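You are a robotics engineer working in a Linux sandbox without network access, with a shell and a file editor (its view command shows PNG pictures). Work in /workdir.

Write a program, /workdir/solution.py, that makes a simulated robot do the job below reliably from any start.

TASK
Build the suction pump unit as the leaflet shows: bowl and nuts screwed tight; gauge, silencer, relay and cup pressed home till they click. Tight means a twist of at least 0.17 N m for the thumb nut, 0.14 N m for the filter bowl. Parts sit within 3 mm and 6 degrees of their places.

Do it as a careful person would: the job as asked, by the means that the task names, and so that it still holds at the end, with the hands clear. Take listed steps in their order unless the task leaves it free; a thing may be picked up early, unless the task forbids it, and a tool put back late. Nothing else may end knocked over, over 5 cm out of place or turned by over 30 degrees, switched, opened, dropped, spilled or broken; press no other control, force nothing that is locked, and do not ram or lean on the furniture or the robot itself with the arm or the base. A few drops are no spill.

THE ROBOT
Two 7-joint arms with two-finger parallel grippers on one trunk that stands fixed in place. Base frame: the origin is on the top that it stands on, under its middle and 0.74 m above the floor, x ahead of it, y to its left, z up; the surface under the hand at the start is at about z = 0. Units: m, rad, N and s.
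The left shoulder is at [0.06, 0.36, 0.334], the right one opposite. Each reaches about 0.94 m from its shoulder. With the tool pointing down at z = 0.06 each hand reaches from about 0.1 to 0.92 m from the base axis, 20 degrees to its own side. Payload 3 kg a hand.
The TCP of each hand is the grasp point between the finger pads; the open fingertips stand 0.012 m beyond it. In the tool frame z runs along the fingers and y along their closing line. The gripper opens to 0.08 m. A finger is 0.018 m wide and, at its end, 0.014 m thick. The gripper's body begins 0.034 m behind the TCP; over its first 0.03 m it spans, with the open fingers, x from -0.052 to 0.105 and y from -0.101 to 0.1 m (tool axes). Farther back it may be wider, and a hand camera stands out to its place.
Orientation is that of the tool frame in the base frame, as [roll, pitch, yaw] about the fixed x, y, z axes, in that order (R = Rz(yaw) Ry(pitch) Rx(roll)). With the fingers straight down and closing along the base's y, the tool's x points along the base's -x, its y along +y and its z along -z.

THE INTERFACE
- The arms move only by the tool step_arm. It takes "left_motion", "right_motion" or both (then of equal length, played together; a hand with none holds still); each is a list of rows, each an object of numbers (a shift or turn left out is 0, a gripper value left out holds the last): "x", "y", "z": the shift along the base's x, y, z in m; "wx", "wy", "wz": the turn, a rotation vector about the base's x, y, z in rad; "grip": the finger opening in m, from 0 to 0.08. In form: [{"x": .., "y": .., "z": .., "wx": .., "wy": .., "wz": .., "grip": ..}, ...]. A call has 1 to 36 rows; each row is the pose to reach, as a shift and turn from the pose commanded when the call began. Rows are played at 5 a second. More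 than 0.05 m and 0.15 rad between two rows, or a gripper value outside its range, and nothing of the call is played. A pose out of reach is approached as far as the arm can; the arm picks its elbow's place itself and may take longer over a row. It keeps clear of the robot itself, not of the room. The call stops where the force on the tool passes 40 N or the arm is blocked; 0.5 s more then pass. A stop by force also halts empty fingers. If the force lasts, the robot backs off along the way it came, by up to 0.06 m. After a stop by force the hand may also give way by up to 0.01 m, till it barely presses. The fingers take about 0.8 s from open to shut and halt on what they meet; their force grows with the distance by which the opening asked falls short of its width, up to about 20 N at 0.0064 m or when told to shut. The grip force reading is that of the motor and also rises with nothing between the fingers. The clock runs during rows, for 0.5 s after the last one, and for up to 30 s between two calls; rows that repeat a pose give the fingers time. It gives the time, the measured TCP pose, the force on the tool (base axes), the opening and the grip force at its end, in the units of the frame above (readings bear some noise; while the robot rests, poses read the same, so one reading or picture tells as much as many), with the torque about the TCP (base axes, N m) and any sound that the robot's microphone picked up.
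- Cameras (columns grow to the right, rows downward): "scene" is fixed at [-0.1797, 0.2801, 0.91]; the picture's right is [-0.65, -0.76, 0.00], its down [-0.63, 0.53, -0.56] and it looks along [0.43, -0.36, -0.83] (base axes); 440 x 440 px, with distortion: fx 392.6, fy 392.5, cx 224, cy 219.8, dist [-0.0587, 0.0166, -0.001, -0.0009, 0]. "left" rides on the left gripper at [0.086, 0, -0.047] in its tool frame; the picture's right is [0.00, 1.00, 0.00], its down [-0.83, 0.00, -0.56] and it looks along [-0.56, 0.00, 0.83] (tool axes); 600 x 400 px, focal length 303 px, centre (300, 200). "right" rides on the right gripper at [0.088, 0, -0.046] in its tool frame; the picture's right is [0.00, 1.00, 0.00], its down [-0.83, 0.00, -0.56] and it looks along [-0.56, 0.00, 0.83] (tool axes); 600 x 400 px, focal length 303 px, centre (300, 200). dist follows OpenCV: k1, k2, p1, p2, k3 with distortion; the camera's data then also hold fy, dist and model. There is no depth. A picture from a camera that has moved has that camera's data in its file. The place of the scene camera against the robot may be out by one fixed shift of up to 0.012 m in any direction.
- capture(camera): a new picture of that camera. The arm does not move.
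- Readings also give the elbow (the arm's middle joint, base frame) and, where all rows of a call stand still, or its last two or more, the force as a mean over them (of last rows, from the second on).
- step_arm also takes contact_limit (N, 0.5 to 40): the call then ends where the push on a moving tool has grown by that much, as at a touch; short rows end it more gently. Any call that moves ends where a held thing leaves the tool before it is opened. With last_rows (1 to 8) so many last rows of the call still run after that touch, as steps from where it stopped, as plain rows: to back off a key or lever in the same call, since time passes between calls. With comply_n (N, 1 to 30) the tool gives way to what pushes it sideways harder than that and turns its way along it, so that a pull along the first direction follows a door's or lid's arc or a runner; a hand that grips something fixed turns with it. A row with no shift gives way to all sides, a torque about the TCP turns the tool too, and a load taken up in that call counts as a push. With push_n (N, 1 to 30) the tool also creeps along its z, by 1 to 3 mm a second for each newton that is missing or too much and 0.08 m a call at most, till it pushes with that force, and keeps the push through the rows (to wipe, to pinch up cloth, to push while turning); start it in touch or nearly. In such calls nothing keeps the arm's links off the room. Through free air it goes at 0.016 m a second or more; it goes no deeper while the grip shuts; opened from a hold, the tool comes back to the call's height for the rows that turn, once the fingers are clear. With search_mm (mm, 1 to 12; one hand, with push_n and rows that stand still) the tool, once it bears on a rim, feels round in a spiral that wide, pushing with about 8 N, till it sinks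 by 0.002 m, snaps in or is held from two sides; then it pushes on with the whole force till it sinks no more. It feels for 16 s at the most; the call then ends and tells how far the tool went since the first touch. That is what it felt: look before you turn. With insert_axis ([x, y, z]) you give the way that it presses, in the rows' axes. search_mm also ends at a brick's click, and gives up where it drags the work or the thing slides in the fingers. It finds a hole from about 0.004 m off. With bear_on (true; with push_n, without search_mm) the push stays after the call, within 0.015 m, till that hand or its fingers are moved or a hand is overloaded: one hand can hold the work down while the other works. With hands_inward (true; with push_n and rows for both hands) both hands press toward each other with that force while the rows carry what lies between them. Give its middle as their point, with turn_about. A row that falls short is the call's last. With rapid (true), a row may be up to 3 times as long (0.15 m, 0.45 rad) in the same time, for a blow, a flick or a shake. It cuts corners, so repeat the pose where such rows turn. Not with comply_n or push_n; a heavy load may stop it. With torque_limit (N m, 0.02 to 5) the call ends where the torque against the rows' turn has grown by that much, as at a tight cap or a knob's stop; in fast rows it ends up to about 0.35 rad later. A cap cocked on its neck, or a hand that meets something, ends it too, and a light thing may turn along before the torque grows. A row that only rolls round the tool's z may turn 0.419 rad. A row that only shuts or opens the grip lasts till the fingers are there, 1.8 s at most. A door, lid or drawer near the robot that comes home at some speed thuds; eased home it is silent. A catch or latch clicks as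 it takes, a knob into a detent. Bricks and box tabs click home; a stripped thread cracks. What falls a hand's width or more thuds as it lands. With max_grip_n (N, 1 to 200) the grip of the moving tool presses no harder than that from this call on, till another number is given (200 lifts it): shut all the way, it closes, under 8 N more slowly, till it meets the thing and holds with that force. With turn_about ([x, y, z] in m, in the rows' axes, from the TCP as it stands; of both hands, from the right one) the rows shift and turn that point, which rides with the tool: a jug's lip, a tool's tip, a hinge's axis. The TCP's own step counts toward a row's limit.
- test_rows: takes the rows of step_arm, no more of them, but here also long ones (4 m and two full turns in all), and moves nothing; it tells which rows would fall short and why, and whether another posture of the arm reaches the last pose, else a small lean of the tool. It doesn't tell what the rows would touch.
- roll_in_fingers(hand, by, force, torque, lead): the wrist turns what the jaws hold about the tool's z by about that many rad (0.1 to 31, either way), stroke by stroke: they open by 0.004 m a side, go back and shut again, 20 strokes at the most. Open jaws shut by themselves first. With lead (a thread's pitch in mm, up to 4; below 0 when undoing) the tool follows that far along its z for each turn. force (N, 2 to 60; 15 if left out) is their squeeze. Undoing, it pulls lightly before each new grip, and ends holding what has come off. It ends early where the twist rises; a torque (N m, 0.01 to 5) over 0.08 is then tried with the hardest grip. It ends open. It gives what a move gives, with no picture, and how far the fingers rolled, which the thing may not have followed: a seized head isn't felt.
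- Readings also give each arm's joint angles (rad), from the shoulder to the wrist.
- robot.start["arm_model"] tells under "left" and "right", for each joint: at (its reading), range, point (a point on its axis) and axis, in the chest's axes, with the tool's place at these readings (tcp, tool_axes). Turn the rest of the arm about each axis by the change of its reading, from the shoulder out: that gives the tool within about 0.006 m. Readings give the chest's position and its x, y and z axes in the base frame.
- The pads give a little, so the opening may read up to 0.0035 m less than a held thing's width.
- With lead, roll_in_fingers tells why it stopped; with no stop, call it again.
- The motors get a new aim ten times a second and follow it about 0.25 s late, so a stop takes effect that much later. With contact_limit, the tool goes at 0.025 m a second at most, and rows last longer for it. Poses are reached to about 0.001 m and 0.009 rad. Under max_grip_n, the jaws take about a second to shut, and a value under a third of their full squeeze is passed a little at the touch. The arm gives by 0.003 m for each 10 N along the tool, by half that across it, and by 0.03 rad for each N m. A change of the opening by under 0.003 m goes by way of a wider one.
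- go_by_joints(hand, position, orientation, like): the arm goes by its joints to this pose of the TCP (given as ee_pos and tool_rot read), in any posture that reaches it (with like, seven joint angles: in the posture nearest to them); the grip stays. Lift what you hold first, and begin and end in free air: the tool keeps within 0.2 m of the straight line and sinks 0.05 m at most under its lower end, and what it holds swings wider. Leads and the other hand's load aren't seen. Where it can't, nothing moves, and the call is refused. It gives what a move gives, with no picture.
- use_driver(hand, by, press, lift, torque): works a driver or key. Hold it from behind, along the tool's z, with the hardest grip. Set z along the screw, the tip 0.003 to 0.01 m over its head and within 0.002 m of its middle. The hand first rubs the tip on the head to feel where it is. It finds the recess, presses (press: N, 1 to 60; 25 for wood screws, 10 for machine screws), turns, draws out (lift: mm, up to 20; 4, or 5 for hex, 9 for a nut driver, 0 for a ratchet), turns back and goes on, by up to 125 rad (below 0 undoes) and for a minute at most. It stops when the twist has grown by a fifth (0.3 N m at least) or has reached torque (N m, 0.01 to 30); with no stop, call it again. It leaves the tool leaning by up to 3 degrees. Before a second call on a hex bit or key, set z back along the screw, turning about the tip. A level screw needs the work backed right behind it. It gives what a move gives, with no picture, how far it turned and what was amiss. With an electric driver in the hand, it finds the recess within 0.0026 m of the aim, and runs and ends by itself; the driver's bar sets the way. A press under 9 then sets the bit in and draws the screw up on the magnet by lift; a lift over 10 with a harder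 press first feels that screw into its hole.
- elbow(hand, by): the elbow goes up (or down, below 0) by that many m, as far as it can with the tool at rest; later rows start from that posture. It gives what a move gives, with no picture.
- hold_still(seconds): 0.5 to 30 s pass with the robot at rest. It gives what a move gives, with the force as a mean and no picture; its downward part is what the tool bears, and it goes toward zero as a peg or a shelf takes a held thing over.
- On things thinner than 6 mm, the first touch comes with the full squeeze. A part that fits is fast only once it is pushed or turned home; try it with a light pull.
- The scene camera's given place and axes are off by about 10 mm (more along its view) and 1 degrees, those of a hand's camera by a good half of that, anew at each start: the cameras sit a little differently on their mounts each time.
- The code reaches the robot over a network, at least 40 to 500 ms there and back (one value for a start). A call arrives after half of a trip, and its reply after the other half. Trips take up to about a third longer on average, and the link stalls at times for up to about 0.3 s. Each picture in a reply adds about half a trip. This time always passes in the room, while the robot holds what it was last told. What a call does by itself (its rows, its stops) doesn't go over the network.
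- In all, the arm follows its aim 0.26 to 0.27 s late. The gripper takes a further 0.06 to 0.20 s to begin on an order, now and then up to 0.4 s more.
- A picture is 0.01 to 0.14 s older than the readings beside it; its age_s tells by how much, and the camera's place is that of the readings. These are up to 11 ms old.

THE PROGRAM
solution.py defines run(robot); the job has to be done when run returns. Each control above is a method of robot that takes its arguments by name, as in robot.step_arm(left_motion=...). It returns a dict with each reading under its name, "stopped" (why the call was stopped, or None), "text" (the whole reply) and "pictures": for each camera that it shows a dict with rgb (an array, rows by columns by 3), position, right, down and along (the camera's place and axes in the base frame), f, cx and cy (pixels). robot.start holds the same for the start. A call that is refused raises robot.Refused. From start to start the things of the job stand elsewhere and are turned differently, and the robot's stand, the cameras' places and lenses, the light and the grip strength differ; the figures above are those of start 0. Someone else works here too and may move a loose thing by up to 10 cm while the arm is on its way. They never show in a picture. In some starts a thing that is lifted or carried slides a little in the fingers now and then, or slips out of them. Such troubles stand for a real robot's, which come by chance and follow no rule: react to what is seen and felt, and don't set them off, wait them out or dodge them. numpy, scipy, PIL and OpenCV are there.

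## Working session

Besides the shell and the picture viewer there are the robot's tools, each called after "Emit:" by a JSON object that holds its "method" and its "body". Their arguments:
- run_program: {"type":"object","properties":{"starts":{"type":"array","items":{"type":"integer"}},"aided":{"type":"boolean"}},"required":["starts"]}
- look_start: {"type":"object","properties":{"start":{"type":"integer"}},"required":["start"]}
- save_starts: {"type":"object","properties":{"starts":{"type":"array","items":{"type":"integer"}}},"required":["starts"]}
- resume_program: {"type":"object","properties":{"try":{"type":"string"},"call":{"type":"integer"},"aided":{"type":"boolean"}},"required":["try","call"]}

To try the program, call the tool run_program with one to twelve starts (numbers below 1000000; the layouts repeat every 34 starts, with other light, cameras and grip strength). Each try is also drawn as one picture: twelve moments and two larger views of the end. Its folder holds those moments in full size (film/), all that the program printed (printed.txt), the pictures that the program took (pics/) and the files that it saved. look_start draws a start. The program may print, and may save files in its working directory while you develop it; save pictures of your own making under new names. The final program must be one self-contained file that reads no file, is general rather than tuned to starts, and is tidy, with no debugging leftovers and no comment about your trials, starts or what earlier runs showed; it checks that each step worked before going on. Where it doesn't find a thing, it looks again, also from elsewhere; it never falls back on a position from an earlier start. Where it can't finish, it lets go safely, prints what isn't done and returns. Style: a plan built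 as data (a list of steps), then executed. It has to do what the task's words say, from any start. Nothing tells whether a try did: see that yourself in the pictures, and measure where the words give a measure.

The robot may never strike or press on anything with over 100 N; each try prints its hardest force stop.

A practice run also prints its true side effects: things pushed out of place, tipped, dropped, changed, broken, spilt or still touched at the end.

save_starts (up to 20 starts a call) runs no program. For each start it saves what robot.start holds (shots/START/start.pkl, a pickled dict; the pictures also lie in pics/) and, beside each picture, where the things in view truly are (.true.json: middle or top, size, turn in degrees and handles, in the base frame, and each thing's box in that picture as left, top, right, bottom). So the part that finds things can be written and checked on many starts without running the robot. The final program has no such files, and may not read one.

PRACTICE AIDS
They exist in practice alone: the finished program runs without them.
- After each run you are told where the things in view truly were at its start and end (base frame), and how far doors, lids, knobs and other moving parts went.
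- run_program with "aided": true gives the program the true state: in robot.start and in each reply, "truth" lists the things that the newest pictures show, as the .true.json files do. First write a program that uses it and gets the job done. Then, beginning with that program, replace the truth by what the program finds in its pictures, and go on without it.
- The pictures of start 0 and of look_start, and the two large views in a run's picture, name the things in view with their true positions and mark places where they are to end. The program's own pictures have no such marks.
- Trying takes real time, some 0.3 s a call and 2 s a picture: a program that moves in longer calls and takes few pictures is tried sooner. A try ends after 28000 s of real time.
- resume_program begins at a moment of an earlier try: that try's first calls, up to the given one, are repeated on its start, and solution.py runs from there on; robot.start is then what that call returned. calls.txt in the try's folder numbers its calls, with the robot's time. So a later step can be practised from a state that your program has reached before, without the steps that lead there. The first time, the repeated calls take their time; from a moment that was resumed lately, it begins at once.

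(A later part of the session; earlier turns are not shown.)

```bash
cd /workdir; cat src/d3_*.py src/d4_*.py
```

```text
# ---------------------------------------------------------------- finding the parts

BOARD_TOP = 0.008


@cache
def stances(kind):
    """The poses in which a part may rest on a level face, with its middle above the origin."""
    rots = []
    for tilt in kind.tilts:
        level = tilt in (0, 180)
        span = 360 / (kind.sides or 360) if level else 180 if tilt == 90 and kind.flips else 360
        rots += [turn(2, np.radians(bearing)) @ turn(1, np.radians(tilt)) for bearing in np.arange(0, span, 15)]
    rots = np.array(rots)
    origins = -rots @ kind.shape.middle
    origins[:, 2] = -(kind.shape.corners @ rots[:, 2].T).min(0)
    return frame(rots, origins)


def facing(view, poses, kind):
    """The poses of a round part, spun about its axis to show the camera the same side always."""
    if kind.sides:
        return poses
    eye = np.einsum('nji,nj->ni', poses[:, :3, :3], view.eye - poses[:, :3, 3])
    return poses @ spin(np.arctan2(eye[:, 1], eye[:, 0]))


def search(kind, views, poses, offsets, count=1):
    """The poses, each moved by its best offset, that all the views show best, and their likeness."""
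    middle = apply(poses, [kind.shape.middle]).mean((0, 1))
    total = np.ones((len(poses), len(offsets)))
    for view in views:
        shifts = np.rint(view.project(middle + offsets) - view.project(middle)).astype(int).clip(-PAD, PAD)
        shifts, index = np.unique(shifts, axis=0, return_inverse=True)
        total *= likeness(view, kind.shape, facing(view, poses, kind), shifts)[:, index.ravel()] + 0.01
    best = np.argsort(-total.max(1))[:count]
    return shift(offsets[total[best].argmax(1)]) @ poses[best], total[best].max(1) ** (1 / len(views))


def merit(thing, views):
    """How well the views bear out a thing at its pose, from 0 to 1."""
    scores = []
    for view in views:
        paint, _, clear = (part[0, 0] for part in scan(view, thing.shape, thing.pose[None]))
        match = Match(view, thing, 1.5, pitch=2.0)
        scores.append(paint * clear * (match.weight * np.exp(-match.miss ** 2)).sum() / (len(match.miss) + 3))
    return float(np.exp(np.log(np.array(scores) + 0.01).mean()))


def patches(view, paint, least, greatest):
    """The middles of the patches of a paint whose radius, on the table, lies between two sizes in millimetres."""
    layer = layers(view)[LAYERS[paint], PAD:-PAD, PAD:-PAD]
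    mask = cv2.morphologyEx((layer > 130).astype(np.uint8), cv2.MORPH_CLOSE, np.ones((3, 3)))
    depth = cv2.distanceTransform(mask, cv2.DIST_L2, 3)
    v, u = np.nonzero((depth == cv2.dilate(depth, np.ones((7, 7)))) & (depth > 1.5))
    uv = np.c_[u, v] + 0.5
    spots = view.on_level(uv, 0.02)
    pixel = ((spots - view.eye) @ view.pose[:3, 2]) / view.focal
    radius, kept = depth[v, u] * pixel, []
    for k in np.argsort(-radius):
        if radius[k] > least * MM and pixel[k] < 0.0018 and all(
                norm(spots[k] - spots[j]) > max(0.01, 1.3 * radius[j]) for j in kept):
            kept.append(k)
    return uv[[k for k in kept if radius[k] < greatest * MM]]


def sightings(view, name, allowed):
    """Parts of one kind that a picture may show, each with its merit. allowed() tells which places to try."""
    kind, found = KINDS[name], []
    for paint, sizes in kind.marks.items():
        uvs = patches(view, paint, *sizes)
        poses = shift(0, 0, kind.perch * MM + BOARD_TOP / 2) @ stances(kind)
        anchors = apply(poses, [kind.shape.centre_of(paint)])[:, 0]
        slack = 0.04 if kind.shape.radius > 0.05 else 0.012
        offsets = lattice(ticks(slack, 0.003), ticks(slack, 0.003), [0])
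        for uv in uvs[allowed(view.on_level(uvs, 0.02))]:
            spots = view.on_level(np.tile(uv, (len(anchors), 1)), anchors[:, 2:])
            best, scores = search(kind, [view], shift(spots - anchors) @ poses, offsets, 2)
            for pose in best[scores > 0.12]:
                resting = pose, [1, 1, 0.003, 0.2, 0.2, 1], np.eye(3)
                thing = fit(Thing(name, kind.shape, pose), [view], (3, 2, 1.5), prior=resting)
                found.append((merit(thing, [view]), thing))
    return found


def flipped(thing):
    """A part whose ends are alike, counted from its other end."""
    return thing.at(thing.pose @ about(thing.shape.middle, turn(0, np.pi)))


def levelled(thing):
    """A part set flat on its foot on the table or a board, or None if it is far from that."""
    rot = swing(thing.axis, UP) @ thing.pose[:3, :3]
    pose = frame(rot, thing.centre - rot @ thing.shape.middle)
    level = min((0, BOARD_TOP), key=lambda z: abs(z - pose[2, 3]))
    if angle_between(thing.axis, UP) > 0.3 or abs(level - pose[2, 3]) > 0.004:
        return None
    pose[2, 3] = level
    return thing.at(pose)


def polish(thing, views, freedom=FREE, occluders=()):
    """A part fitted to the pictures, after a search for its spin and then again from near its place."""
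    kind = KINDS[thing.name]
    thing = fit(thing, views, (4, 3, 2), freedom, occluders)
    spins = np.arange(0, 2 * np.pi / kind.sides, 0.06) if kind.sides else [0.0]
    offsets = lattice(*[ticks(0.002, 0.001)] * 3) * freedom[:3]
    pose = search(kind, views, thing.pose @ spin(spins), np.unique(offsets, axis=0))[0][0]
    return fit(thing.at(pose), views, (2, 1.5, 1.5), freedom, occluders)


def study(name, views, centre, occluders=(), reach=0.012):
    """The pose of a part near a point that some close pictures bear out best, and its merit."""
    kind = KINDS[name]
    poses = stances(kind).copy()
    poses[:, :3, 3] += centre - apply(poses, [kind.shape.middle])[:, 0]
    rough = search(kind, views, poses, lattice(*[ticks(reach, 0.004)] * 3), 24)[0]
    results = []
    for pose in search(kind, views, rough, lattice(*[ticks(0.003, 0.0015)] * 3), 6)[0]:
        thing = polish(Thing(name, kind.shape, pose), views, FREE, occluders)
        thing = flipped(thing) if kind.flips and thing.axis[2] < 0 else thing
        sunk = max(0, -thing.bottom - 0.001)
        results.append((merit(thing, views) * (1 + 0.05 * thing.axis[2] ** 9) * np.exp(-sunk / 0.01), thing))
    for thing in [flat for _, thing in sorted(results, key=first, reverse=True) if (flat := levelled(thing))][:2]:
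        thing = polish(thing, views, FLAT, occluders)
        results.append((1.2 * merit(thing, views), thing))
    return max(results, key=first)


# ---------------------------------------------------------------- finding the large things

def locate(thing, views, low, high, step=0.04, allowed=None):
    """Where on the table a large thing stands, between two corners of (x, y, yaw), searched from coarse to fine."""
    steps = np.array([step, step, step / thing.shape.radius])
    cells = lattice(*[np.arange(a, b + s / 2, s) for a, b, s in zip(low, high, steps)])
    if allowed:
        cells = cells[allowed(np.c_[cells[:, :2], np.zeros(len(cells))])]
    while True:
        poses = frame(turn(2, cells[:, 2]), np.c_[cells[:, :2], np.zeros(len(cells))])
        evidence = np.zeros(len(cells))
        for view in views:
            uv = view.project(apply(poses, [thing.shape.middle])[:, 0])
            near = np.flatnonzero((np.abs(uv - view.centre) < view.centre + 80).all(1))
            for part in np.array_split(near, len(near) // 1000 + 1) if len(near) else ():
                paint, edges, clear = scan(view, thing.shape, poses[part], thinning=3 if steps[0] > 0.008 else 1)
                evidence[part] += (paint + clear / 2 + min(1.5, 0.008 / steps[0]) * (edges - 0.2) - 0.6)[:, 0]
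        if steps[0] < 0.003:
            return thing.at(poses[evidence.argmax()])
        best, steps = cells[np.argsort(-evidence)[:int(8 + 1500 * steps[0])]], steps / 2
        cells = np.unique((best[:, None] + lattice(*[(-1, 0, 1)] * 3) * steps).reshape(-1, 3).round(6), axis=0)


def agreement(thing, views, occluders=()):
    """The share of a thing's edges in view that the pictures show where they should be."""
    matches = [Match(view, thing, 2, occluders, pitch=5) for view in views]
    return sum((m.weight * np.exp(-m.miss ** 2 / 2)).sum() for m in matches) / (sum(len(m.miss) for m in matches) + 20)


def either_way(thing, views, occluders=()):
    """A large thing fitted to the pictures as it stands and turned by half a turn, whichever agrees better."""
    options = [fit(thing.at(thing.pose @ spin(angle)), views, (6, 4, 3, 2), FLAT, occluders) for angle in (0, np.pi)]
    return max(options, key=lambda option: agreement(option, views, occluders))


def relocate(thing, views, reach, swivel):
    """A large thing sought near its pose, so far to either side and so far turned."""
    place = np.r_[thing.pose[:2, 3], np.arctan2(thing.pose[1, 0], thing.pose[0, 0])]
    margin = np.array([reach, reach, swivel])
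    return locate(thing, views, place - margin, place + margin, reach / 3)


def calibrate(guesses, views):
    """The chassis's pose, found together with the corrections of the cameras from pictures all round it."""
    def alone(guess, view):
        thing = fit(relocate(guess, [view], 0.036, 0.12), [view], (8, 6, 5, 4, 3, 2, 2))
        return agreement(thing, [view]), thing

    chassis = max(guesses, key=lambda guess: sum(alone(guess, view)[0] for view in views[:2]))
    cameras = list({view.camera: None for view in views})
    matches = [Match(view, thing, 2) for view in views for score, thing in [alone(chassis, view)] if score > 0.4]
    for reach in (50, 50, 20, 10, 5, 2):
        for match in matches:
            match.reach = reach
        chassis = solve(chassis, matches, FLAT, cameras)
    return fit(chassis, views, (3, 2, 2, 1.5), FLAT, cameras=cameras)


def wall_foot(views):
    """The y of the line where the side wall meets the table, or None if the pictures show no such line."""
    xs, ys = np.arange(0.0, 0.5, 0.006), np.arange(-1.3, -0.46, 0.001)
    points = lattice(xs, ys, [0])
    strength, count = np.zeros(len(ys)), np.full(len(ys), 1e-6)
    for view in views:
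        light = np.log(sample(view.fine, view.project(points)).sum(1) + 5000.0).reshape(len(xs), -1)
        fall = cv2.GaussianBlur(-np.gradient(light, axis=1), (0, 0), 1.5)
        seen = view.shows(points, (FEET,)).reshape(len(xs), -1)
        rows = seen.sum(0) > 0.6 * len(xs)
        strength[rows] += np.nanpercentile(np.where(seen, -fall, np.nan)[:, rows], 25, axis=0)
        count[rows] += 1
    strength /= count
    return ys[strength.argmax()] if strength.max() > 0.005 else None
```

```bash
cd /workdir; cat src/f_*.py
```

```text
# ---------------------------------------------------------------- what is known about the bench

HEADINGS = np.arange(12) * np.pi / 6
SURE = 0.25


def fence(*solids):
    return Thing('fence', Shape(*solids, spacing=1))


# Routes keep above LOW_ZONE. Until the room has been measured, they also keep out of the zones where it might be.
LOW_ZONE = fence(slab(-200, 800, -1400, 700, 0, 50))
UNKNOWN_ZONES = fence(
    slab(-200, 800, -1400, 700, 0, 110), slab(700, 900, -1400, 900, 0, 1500),
    Solid(slab(450, 900, -1400, 400, 0, 0).lower, slab(650, 900, -1400, 400, 0, 320).upper, 'grey'))


def overlap(a, b):
    return min(a.distance(b.centre), b.distance(a.centre)) < 0.003


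def behind_balls(eye, points, balls, radii):
    """Whether any of some balls lies between an eye and each point."""
    rays = points - eye
    along = np.clip(rays @ (balls - eye).T / (rays * rays).sum(1)[:, None], 0, 1)
    return (norm(eye + along[..., None] * rays[:, None] - balls) < radii).any(1)


class Bench:
    """The room and the work as the cameras have shown them, and the ways to move and look among them."""

    def __init__(self, body, kit):
        self.body, self.kit, self.held = body, Counter(kit), None
        self.cameras = {hand: Camera(hand) for hand in HANDS}
        self.shunned = {hand: [] for hand in HANDS}
        self.wall, self.furniture, self.screens = -0.52, [UNKNOWN_ZONES], [FEET, POLE]
        self.chassis, self.boards, self.fitted = None, [], []
        self.leads, self.last_seen = {}, {}

    # ---- the model

    def unfitted(self):
        """How many parts of each kind must be lying about."""
        return self.kit - Counter(part.name for part in self.fitted + [self.held] if part)

    def loose(self):
        """The likeliest reading of the leads: no two parts in one place, and no more of a kind than there are."""
        kept, left = [], self.unfitted()
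        for lead in sorted(self.leads, key=self.leads.get, reverse=True):
            if left[lead.name] and not any(overlap(lead, other) for other in kept):
                kept.append(lead)
                left[lead.name] -= 1
        return kept

    def assembly(self, without=None):
        """The chassis and the parts fitted to it, whose poses are kept in its frame."""
        parts = [t.at(self.chassis.pose @ t.pose) for t in self.fitted if t is not without]
        return [self.chassis] + parts if self.chassis else []

    def things(self, without=None):
        return self.assembly(without) + [t for t in self.boards + self.loose() if t is not without]

    def space(self, hand, things, other_q=None, transit=False):
        walls = [fence(slab(-1000, 1000, -2000, self.wall / MM, 0, 1500))] + self.furniture + [LOW_ZONE] * transit
        other_q = RESTS[OTHER[hand]][0] if other_q is None else other_q
        return Space(hand, self.body.limits[hand], walls, things, other_q, self.shunned[hand])

    def forget(self, thing):
        self.leads = {lead: score for lead, score in self.leads.items() if not overlap(lead, thing)}

    # ---- moving

    def travel(self, hand, postures, load=None):
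        """Takes an arm through free air to the first of some postures that it can get to, and tells which."""
        space = self.space(hand, self.things(), self.body.joints(OTHER[hand]), transit=True)
        for k, q in enumerate(postures[:5]):
            way = space.route(self.body.joints(hand), q, self.body.opening(hand), load)
            for stop in way or ():
                if not self.body.swing_to(hand, stop):
                    self.shunned[hand].append(stop)
                    break
            else:
                if way:
                    return k
        raise Trouble(f'the {hand} arm found no way')

    def park(self, hand):
        if np.abs(self.body.joints(hand) - RESTS[hand])[:, :6].max(1).min() > 0.1:
            self.travel(hand, RESTS[hand])

    # ---- looking

    def snap(self, hand):
        picture = self.body.call('capture', camera=hand)['pictures'][hand]
        return View(picture, self.cameras[hand], self.body.opening(hand))

    def look(self, target, distance, tilt, hands=None, headings=HEADINGS, unlike=(), cover=None):
        """A picture of a point from about that far off and that far from plumb, or None if no camera gets there.

        It is taken from another side than the views in unlike, and shows as many of the points in cover as it can.
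        """
        target = np.asarray(target, float)
        reach, heading, pitch, lean = lattice(distance * np.array([1, 1.25, 1.55]), headings,
                                              tilt + np.array([0, -0.25, 0.25, 0.5]), (0, 0.4, -0.4)).T
        rots = turn(2, heading) @ turn(0, lean) @ turn(1, np.arccos(MOUNT[2, 2]) - pitch) @ DOWN
        tools = frame(rots, target - reach[:, None] * (rots @ MOUNT[:3, 2]) - rots @ MOUNT[:3, 3])
        eyes = tools @ MOUNT
        costs = 2 * np.abs(angle_between(-eyes[:, :3, 2], UP) - tilt) + 8 * (reach - distance)
        for view in unlike:
            costs += 3 * np.maximum(0, 0.9 - angle_between(eyes[:, :3, 2], view.pose[:3, 2]))
            costs += np.maximum(0, 1.2 - angle_between(eyes[:, :3, 0], view.pose[:3, 0]))
        if cover is not None:
            local = apply(inv(eyes), cover[norm(cover - target) < 0.35])
            costs -= 3 * (np.abs(local[..., :2]) < local[..., 2:] * [0.8, 0.5]).all(-1).mean(1)
        near = [t for t in self.things() if t.distance(target) > 0.008]
        for thing, offset in product(self.screens + near, ((0.012, 0, 0), (-0.012, 0, 0), (0, 0.012, 0), (0, -0.012, 0))):
            costs += thing.hides(eyes[:, :3, 3], np.tile(target + offset, (len(eyes), 1)))
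        for hand in hands or sorted(HANDS, key=lambda h: norm(BASES[h] - target) + 0.1 * (h == 'left')):
            space = self.space(hand, self.things(), transit=True)
            usable = np.flatnonzero(space.hand_gap(tools, 0.08) > 0.02)
            usable = usable[np.argsort(costs[usable])[:150]]
            which, q = space.solutions(tools[usable], 0.2)
            prices = costs[usable][which] + 0.3 * np.abs(q - self.body.joints(hand)).max(1)
            postures = [q for _, k, q in space.choices(which, q, prices, 0.02)
                        if not self.behind_arm(hand, q, eyes[usable[k], :3, 3], target[None])[0]]
            try:
                if postures:
                    self.park(OTHER[hand])
                    self.travel(hand, postures)
                    return self.snap(hand)
            except Trouble:
                continue
        return None

    @staticmethod
    def behind_arm(hand, q, eye, points):
        upper = BALL_LINKS <= 4
        return behind_balls(eye, points, link_balls(forward(hand, q))[upper], BALL_RADII[upper])

    def look_round(self, target, distance, count, hands=None):
        """Up to so many pictures of a point, from different sides."""
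        views = []
        while len(views) < count and (view := self.look(target, distance, 0.58, hands, unlike=views)):
            views.append(view)
        return views

    def sweep(self, distance, tilt, least, near=None):
        """Pictures that cover the table, those near a point first, till no patch of so many unseen spots is left."""
        unseen = lattice(np.arange(-0.02, 0.6, 0.025), np.arange(self.wall + 0.02, 0.36, 0.025), [0.02])
        unseen = unseen[np.min([t.distance(unseen) for t in self.screens], 0) > 0.012]
        while len(unseen):
            crowd = (norm(unseen[:, None] - unseen) < 0.6 * distance).sum(1)
            if crowd.max() < least:
                return
            target = unseen[(crowd / (1 if near is None else 0.03 + norm(unseen - near))).argmax()]
            view, done = self.look(target, distance, tilt, cover=unseen), norm(unseen - target) < 0.06
            if view:
                seen = view.shows(unseen, self.screens, 30) & (norm(unseen - view.eye) < 1.4 * distance)
                for hand in HANDS:
                    seen &= ~self.behind_arm(hand, self.body.joints(hand), view.eye, unseen)
                done |= seen
                yield view
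            unseen = unseen[~done]

    # ---- getting to know the bench

    def survey(self):
        """Finds the room, the chassis, the boards and the parts, and calibrates the cameras on the chassis."""
        self.park('left')
        walls = [self.look((0.3, -0.6, 0), 0.45, 0.75, ['right'], [-QUARTER])]
        if walls[0] is None:
            raise Trouble('the side wall could not be looked at')
        self.wall = (wall_foot(walls) or self.wall - 0.025) + 0.025
        fronts = [view for y, hand in ((self.wall + 0.42, 'right'), (self.wall + 0.85, 'left'))
                  if (view := self.look((0.5, y, 0), 0.42, 0.55, [hand, OTHER[hand]], [0, 0.4, -0.4]))]
        overviews = list(self.sweep(0.34, 0, 12))
        self.find_chassis(overviews)
        self.wall = wall_foot(walls + overviews) or self.wall
        leaflet, panel = (fit(locate(Thing(name, shape), fronts, *box), fronts + overviews, (4, 3, 2), FLAT)
                          for name, shape, *box in (
                              ('leaflet', LEAFLET, (0.52, self.wall + 0.2, -1.85), (0.76, self.wall + 0.8, -1.3)),
                              ('panel', PANEL, (0.35, self.wall + 0.6, 0), (0.6, self.wall + 1.0, 0), 0.02)))
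        if min(agreement(leaflet, fronts), agreement(panel, fronts)) < 0.25:
            raise Trouble('the leaflet and the switch panel were not made out')
        stand = Thing('stand', LEAFLET_STAND, leaflet.pose)
        back = max(0.7, apply(stand.pose, stand.shape.corners)[:, 0].max())
        self.furniture = [stand, panel, fence(slab(back / MM, 1200, -1400, 900, 0, 1500))]
        self.screens = self.screens + [stand, panel]
        self.find_boards(overviews)
        for view in overviews:
            self.notice(view, KINDS)

    def find_chassis(self, views):
        rough = locate(Thing('chassis', CHASSIS), views, (0.1, self.wall + 0.1, -np.pi), (0.5, 0.25, np.pi))
        self.chassis = rough
        close = [view for hand in HANDS for view in self.look_round(rough.centre - 0.02 * UP, 0.23, 4, [hand])]
        if not close:
            raise Trouble('the chassis could not be looked at')
        options = [rough.at(rough.pose @ spin(angle)) for angle in (0, np.pi)]
        self.chassis = calibrate(options, close)
        if agreement(self.chassis, close) < 0.35:
            raise Trouble('the chassis was not made out')

    def find_boards(self, views):
        for _ in range(2):
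            taken = [self.chassis] + self.boards
            rough = locate(Thing('board', SMALL_BOARD), views, (0.1, self.wall + 0.05, 0), (0.5, 0.3, np.pi),
                           allowed=lambda spots: np.min([t.distance(spots) for t in taken], 0) > 0.05)
            options = [either_way(relocate(Thing('board', shape, rough.pose @ spin(angle)), views, 0.045, 0.15), views)
                       for shape, angle in product((SMALL_BOARD, LARGE_BOARD), (0, QUARTER))]
            self.boards.append(max(options, key=lambda board: agreement(board, views)))

    # ---- finding the parts

    def notice(self, view, names, on_chassis=False):
        """Notes the parts of some kinds that a picture seems to show."""
        solid = self.screens + ([] if on_chassis else [self.chassis])

        def allowed(spots):
            inside = (spots[:, 0] > -0.1) & (spots[:, 0] < 0.7) & (spots[:, 1] > self.wall) & (spots[:, 1] < 0.5)
            seen = view.shows(spots, self.screens)
            return inside & seen & (np.min([t.distance(spots * [1, 1, 0.2]) for t in solid], 0) > 0)

        for name in names:
            for score, thing in sightings(view, name, allowed):
                rivals = [lead for lead in self.leads if lead.name == name and overlap(lead, thing)]
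                if score > max([0.2] + [self.leads[lead] for lead in rivals]) and not self.in_assembly(thing):
                    self.leads = {lead: s for lead, s in self.leads.items() if lead not in rivals} | {thing: score}

    def in_assembly(self, thing):
        """Whether a supposed part is really a piece of the chassis or one of the parts fitted to it."""
        return any(t.distance(thing.centre) < (0.015 if t.name == thing.name else 0) for t in self.assembly())

    def missing(self):
        return list(self.unfitted() - Counter(lead.name for lead in self.loose()))

    def examine(self, lead):
        """Looks closely at a lead from two sides, and corrects or drops it and the leads round it."""
        views = self.look_round(lead.centre, 0.16, 2)
        self.last_seen[lead.name] = lead.centre
        if len(views) < 2:
            del self.leads[lead]
            return []
        self.boards = [either_way(b, views, self.things(b)) if b.distance(lead.centre) < 0.06 else b for b in self.boards]
        studied = []
        for old in [t for t in self.leads if norm(t.centre - lead.centre) < 0.13]:
            occluders = self.screens + [t for t in self.things() if t.name in KINDS and not overlap(t, old)] + [self.chassis]
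            if old is lead or all(view.shows(old.centre[None], occluders, 35)[0] for view in views):
                del self.leads[old]
                score, thing = study(old.name, views, old.centre, occluders)
                if score > SURE:
                    self.leads[thing] = score + 0.15
                    studied += [thing] * (old is lead)
        for view in views:
            self.notice(view, set(self.missing() + [lead.name] * (not studied)))
        return studied

    def follow_leads(self, name):
        for _ in range(6):
            leads = [t for t in self.loose() if t.name == name] or [t for t in self.leads if t.name == name]
            if not leads:
                return None
            for thing in self.examine(max(leads, key=self.leads.get)):
                if thing in self.loose():
                    return thing
                self.leads.pop(thing, None)
        return None

    def find(self, name):
        """A loose part of a kind, seen closely just now. If no lead is borne out, the table is searched again."""
        if thing := self.follow_leads(name):
            return thing
        for distance, tilt in ((0.28, 0.1), (0.24, 0.55)):
            for view in self.sweep(distance, tilt, 1, self.last_seen.get(name)):
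                self.notice(view, set(self.missing() + [name]), on_chassis=True)
                if thing := self.follow_leads(name):
                    return thing
        raise Trouble(f'no {name} was found')

    def refit_chassis(self, view, occluders=()):
        """Corrects the chassis's pose from a close picture, and tells how far that moved it."""
        old, occluders = self.chassis, [*occluders, *self.assembly()[1:]]
        new = fit(old, [view], (3, 2, 1.5), FLAT, occluders)
        if agreement(new, [view], occluders) < 0.45:
            sought = [fit(relocate(old, [view], *span), [view], (5, 3, 2, 1.5), FLAT, occluders)
                      for span in ((0.015, 0.1), (0.1, 0.4))]
            new = max([new] + sought, key=lambda option: agreement(option, [view], occluders))
        if agreement(new, [view], occluders) < 0.25:
            raise Trouble('the chassis is not where it was')
        self.chassis = new
        return norm(new.cloud() - old.cloud()).max()
```

```bash
cd /workdir; cat src/g_*.py
```

```text
# ---------------------------------------------------------------- choosing grasps

CRUISE = 0.105
STANDOFF = 0.12
HANDOVER_COST = 3.0
MEETING_PLACES = np.array([(0.37, 0.0, 0.22), (0.42, 0.0, 0.29), (0.46, 0.03, 0.37)])
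STROKE = 2.7


@dataclass(eq=False)
class Grasp:
    """How the tool holds a part: its pose in the part's frame, and the width between the pads."""
    shape: Shape
    pose: np.ndarray
    width: float
    cost: float = 0.0

    @property
    def slant(self):
        return angle_between(self.pose[:3, 2], -UP)

    @property
    def load(self):
        return apply(inv(self.pose), self.shape.corners)

    @cached_property
    def span(self):
        """The opening with which the fingers pass freely along the tool's axis."""
        points = apply(inv(self.pose), self.shape.cloud)
        passed = (np.abs(points[:, 0]) < 0.0105) & (points[:, 2] < 0.013)
        return 2 * np.abs(points[passed, 1]).max(initial=self.width / 2) + 0.009


@dataclass
class Approach:
    """Ways for a hand to come straight down to a grasp: tool poses, and for each the posture high above it."""
    cost: float
    hand: str
    grasp: Grasp
    opening: float
    rise: float
    tools: list
    hovers: list


@dataclass
class Meeting:
    """A way to pass a part: the giver's posture, the taker's postures before it closes in, and the taker's grasp."""
    cost: float
    giving: np.ndarray
    taking: list
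    grasp: Grasp


@cache
def grasps(kind):
    """The grasps that a kind of part allows, from above, aslant, from the side and from below."""
    found = []
    for (rank, (height, width, *phase)), slant, depth in product(enumerate(kind.holds), range(-165, 181, 15), (1, 4, 7)):
        pose = spin(np.radians(sum(phase))) @ frame(turn(1, np.radians(slant)) @ DOWN, height * MM * UP)
        grasp = Grasp(kind.shape, pose @ shift(0, 0, -depth * MM), width * MM, 0.2 * rank + 0.03 * depth)
        points, boxes = apply(inv(grasp.pose), kind.shape.cloud), hand_boxes(grasp.width + 0.002)
        if box_distance(boxes, points).min() > 0 and box_distance(boxes[:len(PALM_BOXES)], points).min() > 0.007:
            found.append(grasp)
    return found


def spins(kind, count=24):
    """The turns about its axis that leave a part looking the same."""
    count = kind.sides or count
    return spin(np.arange(count) * 2 * np.pi / count)


def pinch(gaps, least, ample=0.008):
    """The cost of going through narrow gaps."""
    return np.where(gaps > least, 1.5 * np.maximum(0, 1 - gaps / ample) ** 2, np.inf)


def rise_from(bottom):
    return max(0.05, CRUISE - bottom)


def descent(space, grasp, tools, opening, rise, costs=0.0, turning=0.0):
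    """The best approach to any of some tool poses, leaving the wrist free to turn on so far; None if there is none."""
    costs = costs + np.zeros(len(tools))
    which, q = space.solutions(tools)
    gaps = np.where(np.isin(np.arange(len(tools)), which) & np.isfinite(costs), 1.0, -1.0)
    for height, spare in ((0, 0), (rise, 0.006), (0.012, 0), (0.03, 0), (0.06, 0.002)):
        live = gaps > 0.0008
        if not live.any():
            return None
        room = space.hand_gap(shift(0, 0, height) @ tools[live], opening, reach=0.014)
        gaps[live] = np.minimum(gaps[live], room - spare)
    costs = (costs + pinch(gaps, 0.0008))[which] + 2 * (q[:, 6] + turning > space.limits[1, 6] - 0.04)
    ways = []
    for cost, k, posture in space.choices(which, q, costs)[:8]:
        line = follow(space.hand, posture, shift(np.outer([0.33, 0.67, 1], rise * UP)) @ tools[k])
        if space.joint_room(line).min() > 0.03 and space.arm_gap(line).min() > 0.012:
            ways.append((max(cost, space.strain(line[-1]) + cost - space.strain(posture)), tools[k], line[-1]))
        if len(ways) == 4:
            break
    if not ways:
        return None
    costs, tools, hovers = zip(*sorted(ways, key=first))
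    return Approach(costs[0], space.hand, grasp, opening, rise, tools, hovers)


@cache
def hand_model(opening):
    fingers, rest = hand_boxes(opening, fingers_only=True), np.reshape(PALM_BOXES + WRIST_BOXES, (-1, 3, 2)) * MM
    return np.vstack([fingers, rest]), np.vstack([box_points(fingers, 0.003), box_points(rest, 0.01)])


def hands_gap(poses, opening, other_opening):
    """The least room between a hand and the other one at some poses in its tool frame."""
    (boxes, points), (other_boxes, other_points) = hand_model(round(opening, 3)), hand_model(round(other_opening, 3))
    return min(box_distance(boxes, apply(poses, other_points)).min(),
               box_distance(other_boxes, apply(inv(poses), points)).min())


@cache
def mates(kind, held, wanted):
    """The spins of a grasp by which a second hand can take a held part, the best first, each with its cost."""
    found, backs = [], shift(np.outer([0.008, 0.016, 0.028, 0.045, 0.07], UP))
    for pose in spins(kind, 4) @ wanted.pose:
        relative = inv(held.pose) @ pose
        if relative[2, 2] < 0.4 and (gap := hands_gap(relative[None], held.width, wanted.span)) > 0.002:
            gap = min(gap, hands_gap(relative @ inv(backs), held.width, wanted.span),
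                      hands_gap(backs @ relative, held.span, wanted.width))
            if gap > 0.002:
                found.append((2 * pinch(gap, 0.002) + 0.3 * abs(relative[1, 1]), Grasp(kind.shape, pose, wanted.width)))
    return sorted(found, key=first)


class Planner:
    """Finds the best chain of grasps that takes a part to its seat: in one hand, or passed once or twice."""

    def __init__(self, bench, part, seat):
        self.bench, self.part, self.seat, self.kind = bench, part, seat, KINDS[part.name]
        self.others = bench.things(without=part)
        for name in ('space', 'picking', 'seating', 'meeting'):
            setattr(self, name, cache(getattr(self, name)))

    def space(self, hand, with_part=None):
        """A hand's surroundings, with the part where it lies, in its seat, or left out."""
        part = {'lying': [self.part], 'seated': [self.part.at(self.seat)], None: []}[with_part]
        return self.bench.space(hand, self.others + part)

    def pick_poses(self, grasp):
        """The tool poses of a grasp on the loose part that do not lean too far, and the cost of each lean."""
        poses = [self.part.pose]
        if self.kind.flips and abs(self.part.axis[2]) < 0.5:
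            poses.append(flipped(self.part).pose)
        if not self.kind.sides:
            poses = [pose @ spin(np.arctan2(pose[2, 1], pose[2, 0])) for pose in poses]
        tools = np.vstack([pose @ spins(self.kind) @ grasp.pose for pose in poses])
        lean, skew = angle_between(tools[:, :3, 2], -UP), np.abs(tools[:, 2, 1])
        fair = (lean < 0.9) & (skew < 0.55)
        return tools[fair], (lean[fair] / 0.6) ** 2 + 2 * skew[fair] ** 2

    def picking(self, hand, grasp):
        tools, costs = self.pick_poses(grasp)
        ways = []
        for opening, extra in ((grasp.span + 0.008, 0), (grasp.span - 0.001, 0.1)):
            way = descent(self.space(hand, 'lying'), grasp, tools, min(opening, 0.08), rise_from(self.part.bottom), costs + extra)
            ways += [way] * (way is not None)
            if way and way.cost < costs.min() + 0.9:
                break
        return min(ways, key=lambda way: way.cost, default=None)

    def seating(self, hand, grasp):
        tools = self.seat @ spins(self.kind) @ grasp.pose
        shut = self.space(hand).hand_gap(tools, grasp.width, reach=0.002)
        costs = np.where(shut > 0.0008, (grasp.slant / 0.52) ** 2, np.inf)
        return descent(self.space(hand, 'seated'), grasp, tools, grasp.span - 0.002, rise_from(self.seat[2, 3]), costs)

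    def meeting(self, giver, held, wanted):
        taker, side = OTHER[giver], 1 if giver == 'right' else -1
        for price, grasp in mates(self.kind, held, wanted)[:2]:
            relative = inv(held.pose) @ grasp.pose
            across = unit(UP - relative[:3, 2])
            ahead = unit(np.cross(across, np.cross(UP + relative[:3, 2] + [1e-3, 0, 0], across)))
            level = np.diag([-side, side, -1]) @ np.array([np.cross(across, ahead), across, ahead])
            place, yaw, roll, pitch = lattice(range(len(MEETING_PLACES)), (0, 0.45, -0.45), (0, 0.4, -0.4), HEADINGS).T
            givers = frame(turn(2, yaw) @ turn(0, roll) @ turn(1, pitch) @ level, MEETING_PLACES[place.astype(int)])
            fair = np.flatnonzero(np.maximum(givers[:, 2, 2], (givers @ relative)[:, 2, 2]) < 0.2)
            costs = 0.2 * place[fair]
            for hand, tools in ((giver, givers[fair]), (taker, givers[fair] @ relative @ shift(0, 0, -STANDOFF))):
                which, q = self.space(hand).solutions(tools, 0.35)
                least = np.full(len(fair), np.inf)
                np.minimum.at(least, which, self.space(hand).strain(q))
                costs += least
            for k in np.argsort(costs)[:12]:
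                if postures := self.meeting_postures(giver, held, givers[fair[k]], givers[fair[k]] @ relative):
                    return Meeting(price + costs[k] / 2, *postures, grasp)
        return None

    def meeting_postures(self, giver, held, giving, taking):
        """Postures from which the giver can draw back and the taker can close in, or None."""
        postures = [None]
        for hand, start, way in ((giver, giving, -STANDOFF), (OTHER[giver], taking @ shift(0, 0, -STANDOFF), STANDOFF)):
            space = self.bench.space(hand, self.others, postures[0], transit=True)
            alone = self.bench.space(hand, self.others, transit=True)
            line = start @ shift(np.outer([0, 0.33, 0.67, 1], way * UP))
            if space.hand_gap(line[:1], 0.06)[0] < 0.015 or alone.hand_gap(line, 0.06, held.load).min() < 0.015:
                return None
            lines = [follow(hand, q, line) for _, _, q in space.choices(*space.solutions(line[:1]), 0, 0.025)[:4]]
            postures = [q[0] for q in lines if alone.joint_room(q).min() > 0.05 and alone.arm_gap(q).min() > 0.015]
            if not postures:
                return None
            if hand == giver:
                offered = postures[0]
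        return offered, postures

    def chains(self, held):
        """Each hand that may begin, with the grasps that follow one another and the least that they cost."""
        every = grasps(self.kind)
        upright = [g for g in every if g.slant < 0.3]
        sideways = [g for g in every if round(np.degrees(g.slant)) in (90, 135, 180)]
        tails = [()] + [(g,) for g in upright] + [(a, b) for a in sideways for b in upright if b.slant < 0.1]
        prices = [sum(g.cost + HANDOVER_COST for g in tail) + sum((g.slant / 0.52) ** 2 for g in tail[-1:]) for tail in tails]
        if held:
            starts = [(0, held.hand, held.grasp)]
        else:
            starts = [(g.cost + costs.min(), hand, g) for g in every if len(costs := self.pick_poses(g)[1]) for hand in HANDS]
        return sorted(((cost + (price if tail else (slant / 0.52) ** 2), hand, (grasp, *tail))
                       for cost, hand, grasp in starts for slant in [grasp.slant]
                       for price, tail in zip(prices, tails) if tail or slant < 0.85), key=first)

    def best(self, held=None):
        """The moves of the cheapest chain: a pick unless the part is held, the meetings, and the seating."""
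        best, least = None, np.inf
        for bound, hand, chain in self.chains(held):
            if bound + 1.0 >= least:
                break
            hands = [hand, OTHER[hand], hand][:len(chain)]
            passes = list(zip(hands, chain, chain[1:]))
            if not (last := self.seating(hands[-1], chain[-1])) or not (held or self.picking(hand, chain[0])):
                continue
            moves = [] if held else [self.picking(hand, chain[0])]
            cost = sum(m.cost for m in moves + [last]) + sum(g.cost for g in chain) + HANDOVER_COST * len(passes)
            if cost + 0.5 >= least or not all(mates(self.kind, a, b) for _, a, b in passes):
                continue
            if cost + sum(mates(self.kind, a, b)[0][0] + 0.8 for _, a, b in passes) < least:
                meetings = [self.meeting(*one) for one in passes]
                if all(meetings) and (cost := cost + sum(m.cost for m in meetings)) < least:
                    best, least = moves + meetings + [last], cost
        if best is None:
            raise Trouble(f'there is no way to bring the {self.part.name} to its place')
        return best

    def from_above(self, opening, turning=0.0, grasp=None):
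        """The best approach from straight above to the seated part, with room to turn it by so much if asked."""
        ways = []
        upright = [grasp] if grasp else [g for g in grasps(self.kind) if g.slant < 0.1 and g.cost < 0.25]
        for hand, grasp in product(HANDS, upright):
            space, tools = self.space(hand, None), self.seat @ spin(np.arange(24) * np.pi / 12) @ grasp.pose
            gaps = space.hand_gap(tools, opening, reach=0.01)
            swept = np.min([np.roll(gaps, k) for k in range(int(np.ceil(turning / (np.pi / 12))) + 1)], 0)
            costs = grasp.cost + 2 * pinch(swept, 0.0003) + 0.5 * (gaps.min() < 0.001)
            ways.append(descent(space, grasp, tools, opening, rise_from(self.seat[2, 3]), costs, turning))
        if not any(ways):
            raise Trouble(f'no hand can get at the {self.part.name} from above')
        return min(filter(None, ways), key=lambda way: way.cost)
```

```bash
cd /workdir; cat src/h_*.py src/i_*.py
```

```text
# ---------------------------------------------------------------- handling the parts

ATTEMPTS = 8
HOPS = [np.zeros(3)] * 2 + [radius * np.array([np.cos(a), np.sin(a), 0]) for radius, count in ((0.0009, 4), (0.0017, 6))
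                            for a in np.arange(count) * 2 * np.pi / count + 1000 * radius]
GRIP_SPREAD = np.array([0.001, 0.0002, 0.001, 0.015, 0.03, 0.02])


@dataclass
class Step:
    """A part that goes to a site of the chassis, and how it is made fast there.

    The heights are those of its underside, in millimetres: where it enters, where it comes to rest, and at home.
    """
    part: str
    site: tuple
    entry: float
    rest: float
    home: float
    finish: str = 'leave'
    pitch: float = 0.0
    torque: float = 0.0

    def seat(self, height):
        return shift(np.array([*self.site, height]) * MM)


@dataclass
class Hold:
    """A part in a hand."""
    hand: str
    name: str
    grasp: Grasp


class Fitter:
    """Carries out the steps, checks each, and tries again where one did not work."""

    def __init__(self, robot, parts):
        self.body = Body(robot)
        self.bench = Bench(self.body, parts)
        self.placed, self.doubted, self.clicked = None, None, False

    def carry_out(self, step):
        self.placed, self.clicked = None, False
        for attempt in range(ATTEMPTS):
            try:
                if self.placed is None:
                    self.bring(step)
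                return getattr(self, step.finish)(step)
            except Trouble as trouble:
                self.recover(trouble)
                if attempt == ATTEMPTS - 1:
                    raise

    def bring(self, step):
        """Gets a part from wherever it is on to its site, planning afresh after every move."""
        bench = self.bench
        for _ in range(8):
            part = self.held_part() if bench.held else bench.find(step.part)
            try:
                move = Planner(bench, part, bench.chassis.pose @ step.seat(step.rest)).best(bench.held)[0]
            except Trouble:
                self.set_down()
                raise
            if not bench.held:
                self.pick(part, move)
            elif isinstance(move, Meeting):
                self.hand_over(move)
            elif self.insert(step, move):
                return
        self.set_down()
        raise Trouble(f'the {step.part} keeps shifting in the fingers')

    def recover(self, trouble):
        """Takes both hands back into free air, opening one that holds nothing that it should."""
        body, held = self.body, self.bench.held
        for hand in sorted(HANDS, key=lambda h: bool(held and held.hand == h)):
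            if not (held and held.hand == hand) and body.reading[hand + '_grasp_force'] > 5:
                body.grip(hand, body.opening(hand) + 0.012)
            pose = body.pose(hand)
            if norm((pose - body.pose(OTHER[hand]))[:3, 3]) < 0.1:
                body.glide(hand, pose @ shift(0, 0, -STANDOFF), contact_limit=15)
            elif pose[2, 3] < CRUISE:
                body.glide(hand, shift(0, 0, CRUISE + 0.03 - pose[2, 3]) @ pose, contact_limit=15)

    # ---- the part in the hand

    def held_part(self):
        held = self.bench.held
        return Thing(held.name, held.grasp.shape, self.body.pose(held.hand) @ inv(held.grasp.pose))

    def close_on(self, hand, part, grasp):
        """Shuts a hand on a part and checks its width. The pads centre it; along them it stays where it was."""
        self.body.grip(hand, 0)
        if not -0.0048 < self.body.opening(hand) - grasp.width < 0.003:
            self.body.grip(hand, grasp.span + 0.004)
            raise Trouble(f'the fingers missed the {part.name}')
        miss = apply(inv(self.body.pose(hand)), (part.pose @ grasp.pose)[:3, 3])
        return Hold(hand, part.name, Grasp(grasp.shape, grasp.pose @ shift(-miss * [1, 0, 1]), grasp.width))

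    def feel(self):
        """Checks that the part is still between the pads as it was."""
        held, opening = self.bench.held, self.body.opening(self.bench.held.hand)
        if opening < 0.002:
            self.bench.last_seen[held.name] = self.held_part().centre * [1, 1, 0]
            self.bench.held = None
            self.body.grip(held.hand, 0.06)
            raise Trouble(f'the {held.name} slipped out of the fingers')
        if abs(opening - held.grasp.width + 0.001) > 0.0045:
            self.set_down()
            raise Trouble(f'the {held.name} turned in the fingers')

    def regard(self, views):
        """Measures afresh how the part sits between the pads, and tells how far it had slid."""
        held, belief = self.bench.held, self.held_part()
        tool, fingers = self.body.pose(held.hand), [view.fingers for view in views]
        ray = unit(belief.centre - views[0].eye)
        depth, angle = lattice(ticks(0.012, 0.002), ticks(0.65, 0.05)).T
        poses = shift(np.outer(depth, ray)) @ about(tool[:3, 3], rotmat(np.outer(angle, tool[:3, 1]))) @ belief.pose
        offsets = np.outer(ticks(0.012, 0.0004), np.cross(ray, tool[:3, 1]))
        options = []
        for slack, pose in [(1, belief.pose)] + [(3, p) for p in search(KINDS[held.name], views, poses, offsets, 3)[0]]:
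            prior = pose, GRIP_SPREAD * [slack, 1, slack, 1, slack, 1], tool[:3, :3]
            part = fit(belief.at(pose), views, (5, 4, 3, 2, 1.5), FREE, fingers, prior=prior)
            options.append((agreement(part, views, fingers) * (1.15 if slack == 1 else 1), part))
        part = max(options, key=first)[1]
        held.grasp = Grasp(part.shape, inv(part.pose) @ tool, held.grasp.width)
        return norm(part.cloud() - belief.cloud()).max()

    # ---- picking, passing and putting down

    def hover(self, approach):
        """Brings a hand high above one of the tool poses of an approach, and tells which pose that is."""
        held = self.bench.held
        self.bench.park(OTHER[approach.hand])
        if not held:
            self.body.grip(approach.hand, approach.opening)
        return approach.tools[self.bench.travel(approach.hand, approach.hovers, held.grasp.load if held else None)]

    def come_down(self, hand, tool):
        self.body.glide(hand, shift(0, 0, 0.025) @ tool, contact_limit=5)
        if self.body.pose(hand)[2, 3] < tool[2, 3] + 0.028:
            self.body.glide(hand, tool, 0.003, contact_limit=4)
        if norm((self.body.pose(hand) - tool)[:3, 3]) > 0.004:
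            raise Trouble('the hand met something on its way down')

    def go_up(self, hand, rise):
        self.body.glide(hand, shift(0, 0, rise) @ self.body.pose(hand), contact_limit=12)

    def pick(self, part, approach):
        bench, hand = self.bench, approach.hand
        tool, view = self.hover(approach), bench.snap(hand)
        lying = part.pose, [0.003, 0.003, 0.0005, 0.02, 0.02, 0.05], np.eye(3)
        seen = fit(part, [view], occluders=bench.things(without=part), prior=lying)
        if merit(seen, [view]) > 0.2 and norm(seen.centre - part.centre) < 0.004:
            tool = shift(seen.centre - part.centre) @ tool
        elif self.doubted is None or norm(self.doubted - part.centre) > 0.003:
            self.doubted = part.centre
            bench.leads[part] = SURE
            bench.notice(view, [part.name])
            raise Trouble(f'the {part.name} is no longer where it was')
        self.come_down(hand, tool)
        bench.held = self.close_on(hand, part.at(tool @ inv(approach.grasp.pose)), approach.grasp)
        bench.forget(part)
        self.go_up(hand, approach.rise)
        self.feel()

    def hand_over(self, meeting):
        bench, body, held = self.bench, self.body, self.bench.held
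        giver, taker, grasp = held.hand, OTHER[held.hand], meeting.grasp
        bench.park(taker)
        body.grip(taker, grasp.span)
        bench.travel(giver, [meeting.giving], held.grasp.load)
        self.feel()
        bench.travel(taker, meeting.taking)
        body.glide(taker, self.held_part().pose @ grasp.pose @ shift(0, 0, -0.06), contact_limit=6)
        self.feel()
        self.regard([bench.snap(giver), bench.snap(taker)])
        tool = self.held_part().pose @ grasp.pose
        if hands_gap((inv(held.grasp.pose) @ grasp.pose)[None], held.grasp.width, grasp.span) < 0.001:
            raise Trouble(f'the {held.name} slid too far for the other hand to take it')
        body.glide(taker, tool @ shift(0, 0, -0.028), contact_limit=5)
        body.settle(taker, tool @ shift(0, 0, -0.028), np.zeros(3), tool[:3, 2])
        body.glide(taker, body.pose(taker) @ shift(0, 0, 0.028), 0.003, contact_limit=5)
        if norm((body.pose(taker) - tool)[:3, 3]) > 0.004:
            raise Trouble('the hands met each other')
        bench.held = self.close_on(taker, self.held_part(), grasp)
        body.grip(giver, held.grasp.span)
        body.glide(giver, body.pose(giver) @ shift(0, 0, -STANDOFF), contact_limit=10)
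        bench.park(giver)
        self.feel()

    def set_down(self):
        """Lays a held part on a free spot of the bench, from where it can be picked up anew."""
        bench, body, held = self.bench, self.body, self.bench.held
        if not held:
            return
        spots = lattice(np.arange(0.18, 0.48, 0.03), np.arange(bench.wall + 0.15, 0.2, 0.03), [0.03])
        room = np.min([t.distance(spots) for t in bench.screens + bench.assembly() + bench.loose()], 0)
        spots = spots[np.argsort(-np.minimum(room, 0.1) + 0.05 * norm(spots - body.pose(held.hand)[:3, 3]))[:12]]
        rot = held.grasp.pose[:3, :3] if held.grasp.slant < 0.35 else DOWN
        reach = -(np.vstack([held.grasp.load, box_points(hand_boxes(0.05), 1)]) @ rot[2]).min()
        tools = frame(turn(2, HEADINGS)[:, None] @ rot, spots * [1, 1, 0] + (reach + 0.012) * UP).reshape(-1, 4, 4)
        approach = descent(bench.space(held.hand, bench.things()), held.grasp, tools, held.grasp.span, CRUISE)
        if approach is None:
            raise Trouble(f'there is no room to put the {held.name} down')
        tool = self.hover(approach)
        if body.glide(held.hand, shift(0, 0, 0.015) @ tool, contact_limit=3):
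            body.glide(held.hand, shift(0, 0, -0.013) @ tool, 0.0015, contact_limit=3)
        body.grip(held.hand, held.grasp.span + 0.004)
        bench.leads[self.held_part()], bench.held = 1.0, None
        self.go_up(held.hand, CRUISE)

    # ---- fitting

    def insert(self, step, approach):
        """Lowers the held part on to its site, feeling round if it lands on a rim. False if it needs a new plan."""
        bench, body, hand = self.bench, self.body, approach.hand
        seat = inv(bench.chassis.pose) @ self.hover(approach) @ inv(approach.grasp.pose)
        depth = (step.entry - step.rest) * MM
        for hop in HOPS:
            self.feel()
            view = bench.snap(hand)
            if max(self.regard([view]), bench.refit_chassis(view, [self.held_part()])) > 0.003:
                self.go_up(hand, max(0.0, CRUISE - self.held_part().bottom))
                return False
            above = shift(hop + (depth + 0.004) * UP) @ bench.chassis.pose @ seat @ bench.held.grasp.pose
            if body.glide(hand, above, contact_limit=5):
                body.settle(hand, above, inv(bench.held.grasp.pose)[:3, 3], UP)
                if body.glide(hand, shift(0, 0, -0.008) @ body.pose(hand), 0.001, contact_limit=3):
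                    body.glide(hand, shift(0, 0, 0.001 - depth) @ body.pose(hand), 0.0015, contact_limit=4)
            self.clicked = body.heard_click()
            if self.clicked or self.held_part().pose[2, 3] < step.rest * MM + min(0.004, depth / 2):
                break
            self.go_up(hand, max(0.003, above[2, 3] + 0.004 - body.pose(hand)[2, 3]))
        else:
            self.go_up(hand, CRUISE - self.held_part().bottom)
            self.set_down()
            raise Trouble(f'the {step.part} would not go on')
        if step.finish == 'press' and not self.clicked:
            body.glide(hand, shift(0, 0, (step.home - step.rest) * MM - 0.005) @ body.pose(hand), 0.001, contact_limit=14)
            self.clicked = body.heard_click()
        body.grip(hand, approach.opening)
        self.placed, bench.held = Thing(step.part, approach.grasp.shape, seat), None
        bench.fitted.append(self.placed)
        self.go_up(hand, approach.rise)
        self.measure(step, hand)
        return True

    def measure(self, step, hand):
        """Looks at the part on its site and notes its height. If it does not sit there, it counts as loose again."""
        bench, view, placed = self.bench, self.bench.snap(hand), self.placed
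        bench.refit_chassis(view)
        site, others = bench.chassis.pose @ placed.pose, bench.assembly(without=placed)
        heights = np.arange(step.home - 3, step.entry + 2) * MM - site[2, 3]
        pose = search(KINDS[step.part], [view], shift(np.outer(heights, UP)) @ site, np.zeros((1, 3)))[0][0]
        sitting = pose, [0.001, 0.001, 0.005, 0.05, 0.05, 0.05], np.eye(3)
        part = fit(placed.at(pose), [view], (3, 2, 1.5), FREE, others, prior=sitting)

        def sits(thing):
            offset = thing.pose[:3, 3] - site[:3, 3]
            return (norm(offset[:2]) < 0.0027 and angle_between(thing.axis, UP) < 0.09
                    and step.home - 3 < thing.pose[2, 3] / MM < step.rest + 2.7)

        if merit(part, [view]) < SURE or not sits(part):
            bench.fitted.remove(placed)
            bench.leads[part], self.placed = 1.0, None
            studied = bench.examine(part)
            if not studied or not sits(part := studied[0]):
                raise Trouble(f'the {step.part} does not sit on its site')
            bench.forget(part)
            bench.fitted.append(placed)
        placed.pose[2, 3], self.placed = part.pose[2, 3], placed

    def leave(self, step):
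        """A part that only lies in its place needs nothing more."""

    def press(self, step):
        """Presses a part home with the shut fingertips, unless it has clicked home already."""
        bench, body, shape = self.bench, self.body, self.placed.shape
        if not self.clicked:
            grasp = Grasp(shape, frame(DOWN, (shape.corners[:, 2].max() + 0.012) * UP), 0.0)
            approach = Planner(bench, self.placed, bench.chassis.pose @ step.seat(step.home)).from_above(0.002, 0, grasp)
            tool = self.hover(approach)
            body.glide(approach.hand, shift(0, 0, self.placed.pose[2, 3] - step.home * MM + 0.005) @ tool, contact_limit=5)
            body.glide(approach.hand, shift(0, 0, -0.012) @ tool, 0.001, contact_limit=30)
            self.clicked = body.heard_click()
            self.go_up(approach.hand, approach.rise)
            body.grip(approach.hand, 0.06)
            self.measure(step, approach.hand)
        if self.placed.pose[2, 3] / MM > step.home + (2.7 if self.clicked else 1.0):
            self.clicked = False
            raise Trouble(f'the {step.part} has not clicked home')

    def screw(self, step):
        """Rolls a nut or the bowl down its thread until the twist shows that it is tight."""
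        bench, body, width = self.bench, self.body, KINDS[step.part].holds[0][1] * MM
        planner = Planner(bench, self.placed, bench.chassis.pose @ step.seat(step.home))
        approach = planner.from_above(width + 0.012, STROKE)
        hand, tool = approach.hand, self.hover(approach)
        self.come_down(hand, shift(0, 0, self.placed.pose[2, 3] - step.home * MM) @ tool)
        for _ in range(6):
            reply = body.call('roll_in_fingers', hand=hand, by=30, force=15, torque=step.torque, lead=step.pitch)
            if reply['stopped']:
                break
        self.go_up(hand, approach.rise)
        self.measure(step, hand)
        if 'rose to the torque' not in str(reply['stopped']) or self.placed.pose[2, 3] / MM > step.home + 2:
            raise Trouble(f'the {step.part} is not tight')


# ---------------------------------------------------------------- the job

PLAN = [
    Step('rubber pad', NEST, entry=27, rest=8.5, home=8.5),
    Step('vacuum pump', NEST, entry=27, rest=20.5, home=20.5),
    Step('clamp plate', NEST, entry=77, rest=42.3, home=42.3),
    Step('thumb nut', STUD_A, entry=63.3, rest=53.4, home=47.3, finish='screw', pitch=1, torque=0.25),
    Step('thumb nut', STUD_B, entry=63.3, rest=53.4, home=47.3, finish='screw', pitch=1, torque=0.25),
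    Step('valve coil', VALVE, entry=81.5, rest=36.6, home=36.6),
    Step('filter element', FILTER, entry=48, rest=32.5, home=32.5),
    Step('thumb nut', VALVE, entry=81.5, rest=72.5, home=66.6, finish='screw', pitch=1, torque=0.25),
    Step('filter bowl', FILTER, entry=62.5, rest=31.3, home=25.4, finish='screw', pitch=2, torque=0.22),
    Step('bronze silencer', VENT, entry=31.6, rest=19, home=15.5, finish='press'),
    Step('vacuum gauge', PORT, entry=33.3, rest=20.5, home=17, finish='press'),
    Step('suction cup', BARB, entry=42, rest=36, home=33.2, finish='press'),
    Step('relay', SOCKET, entry=24.2, rest=17, home=14, finish='press')]


def run(robot):
    fitter, left = Fitter(robot, [step.part for step in PLAN]), list(PLAN)
    try:
        fitter.bench.survey()
        while left:
            fitter.carry_out(left[0])
            left.pop(0)
    except Trouble as trouble:
        print(f'Stopped: {trouble}. Not done: ' + ', '.join(step.part for step in left))
    for tidy in (fitter.set_down, partial(fitter.bench.park, 'left'), partial(fitter.bench.park, 'right')):
        try:
            tidy()
        except Trouble as trouble:
            print(f'While clearing the hands: {trouble}.')
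    if not left:
        print('The pump unit is built.')
```

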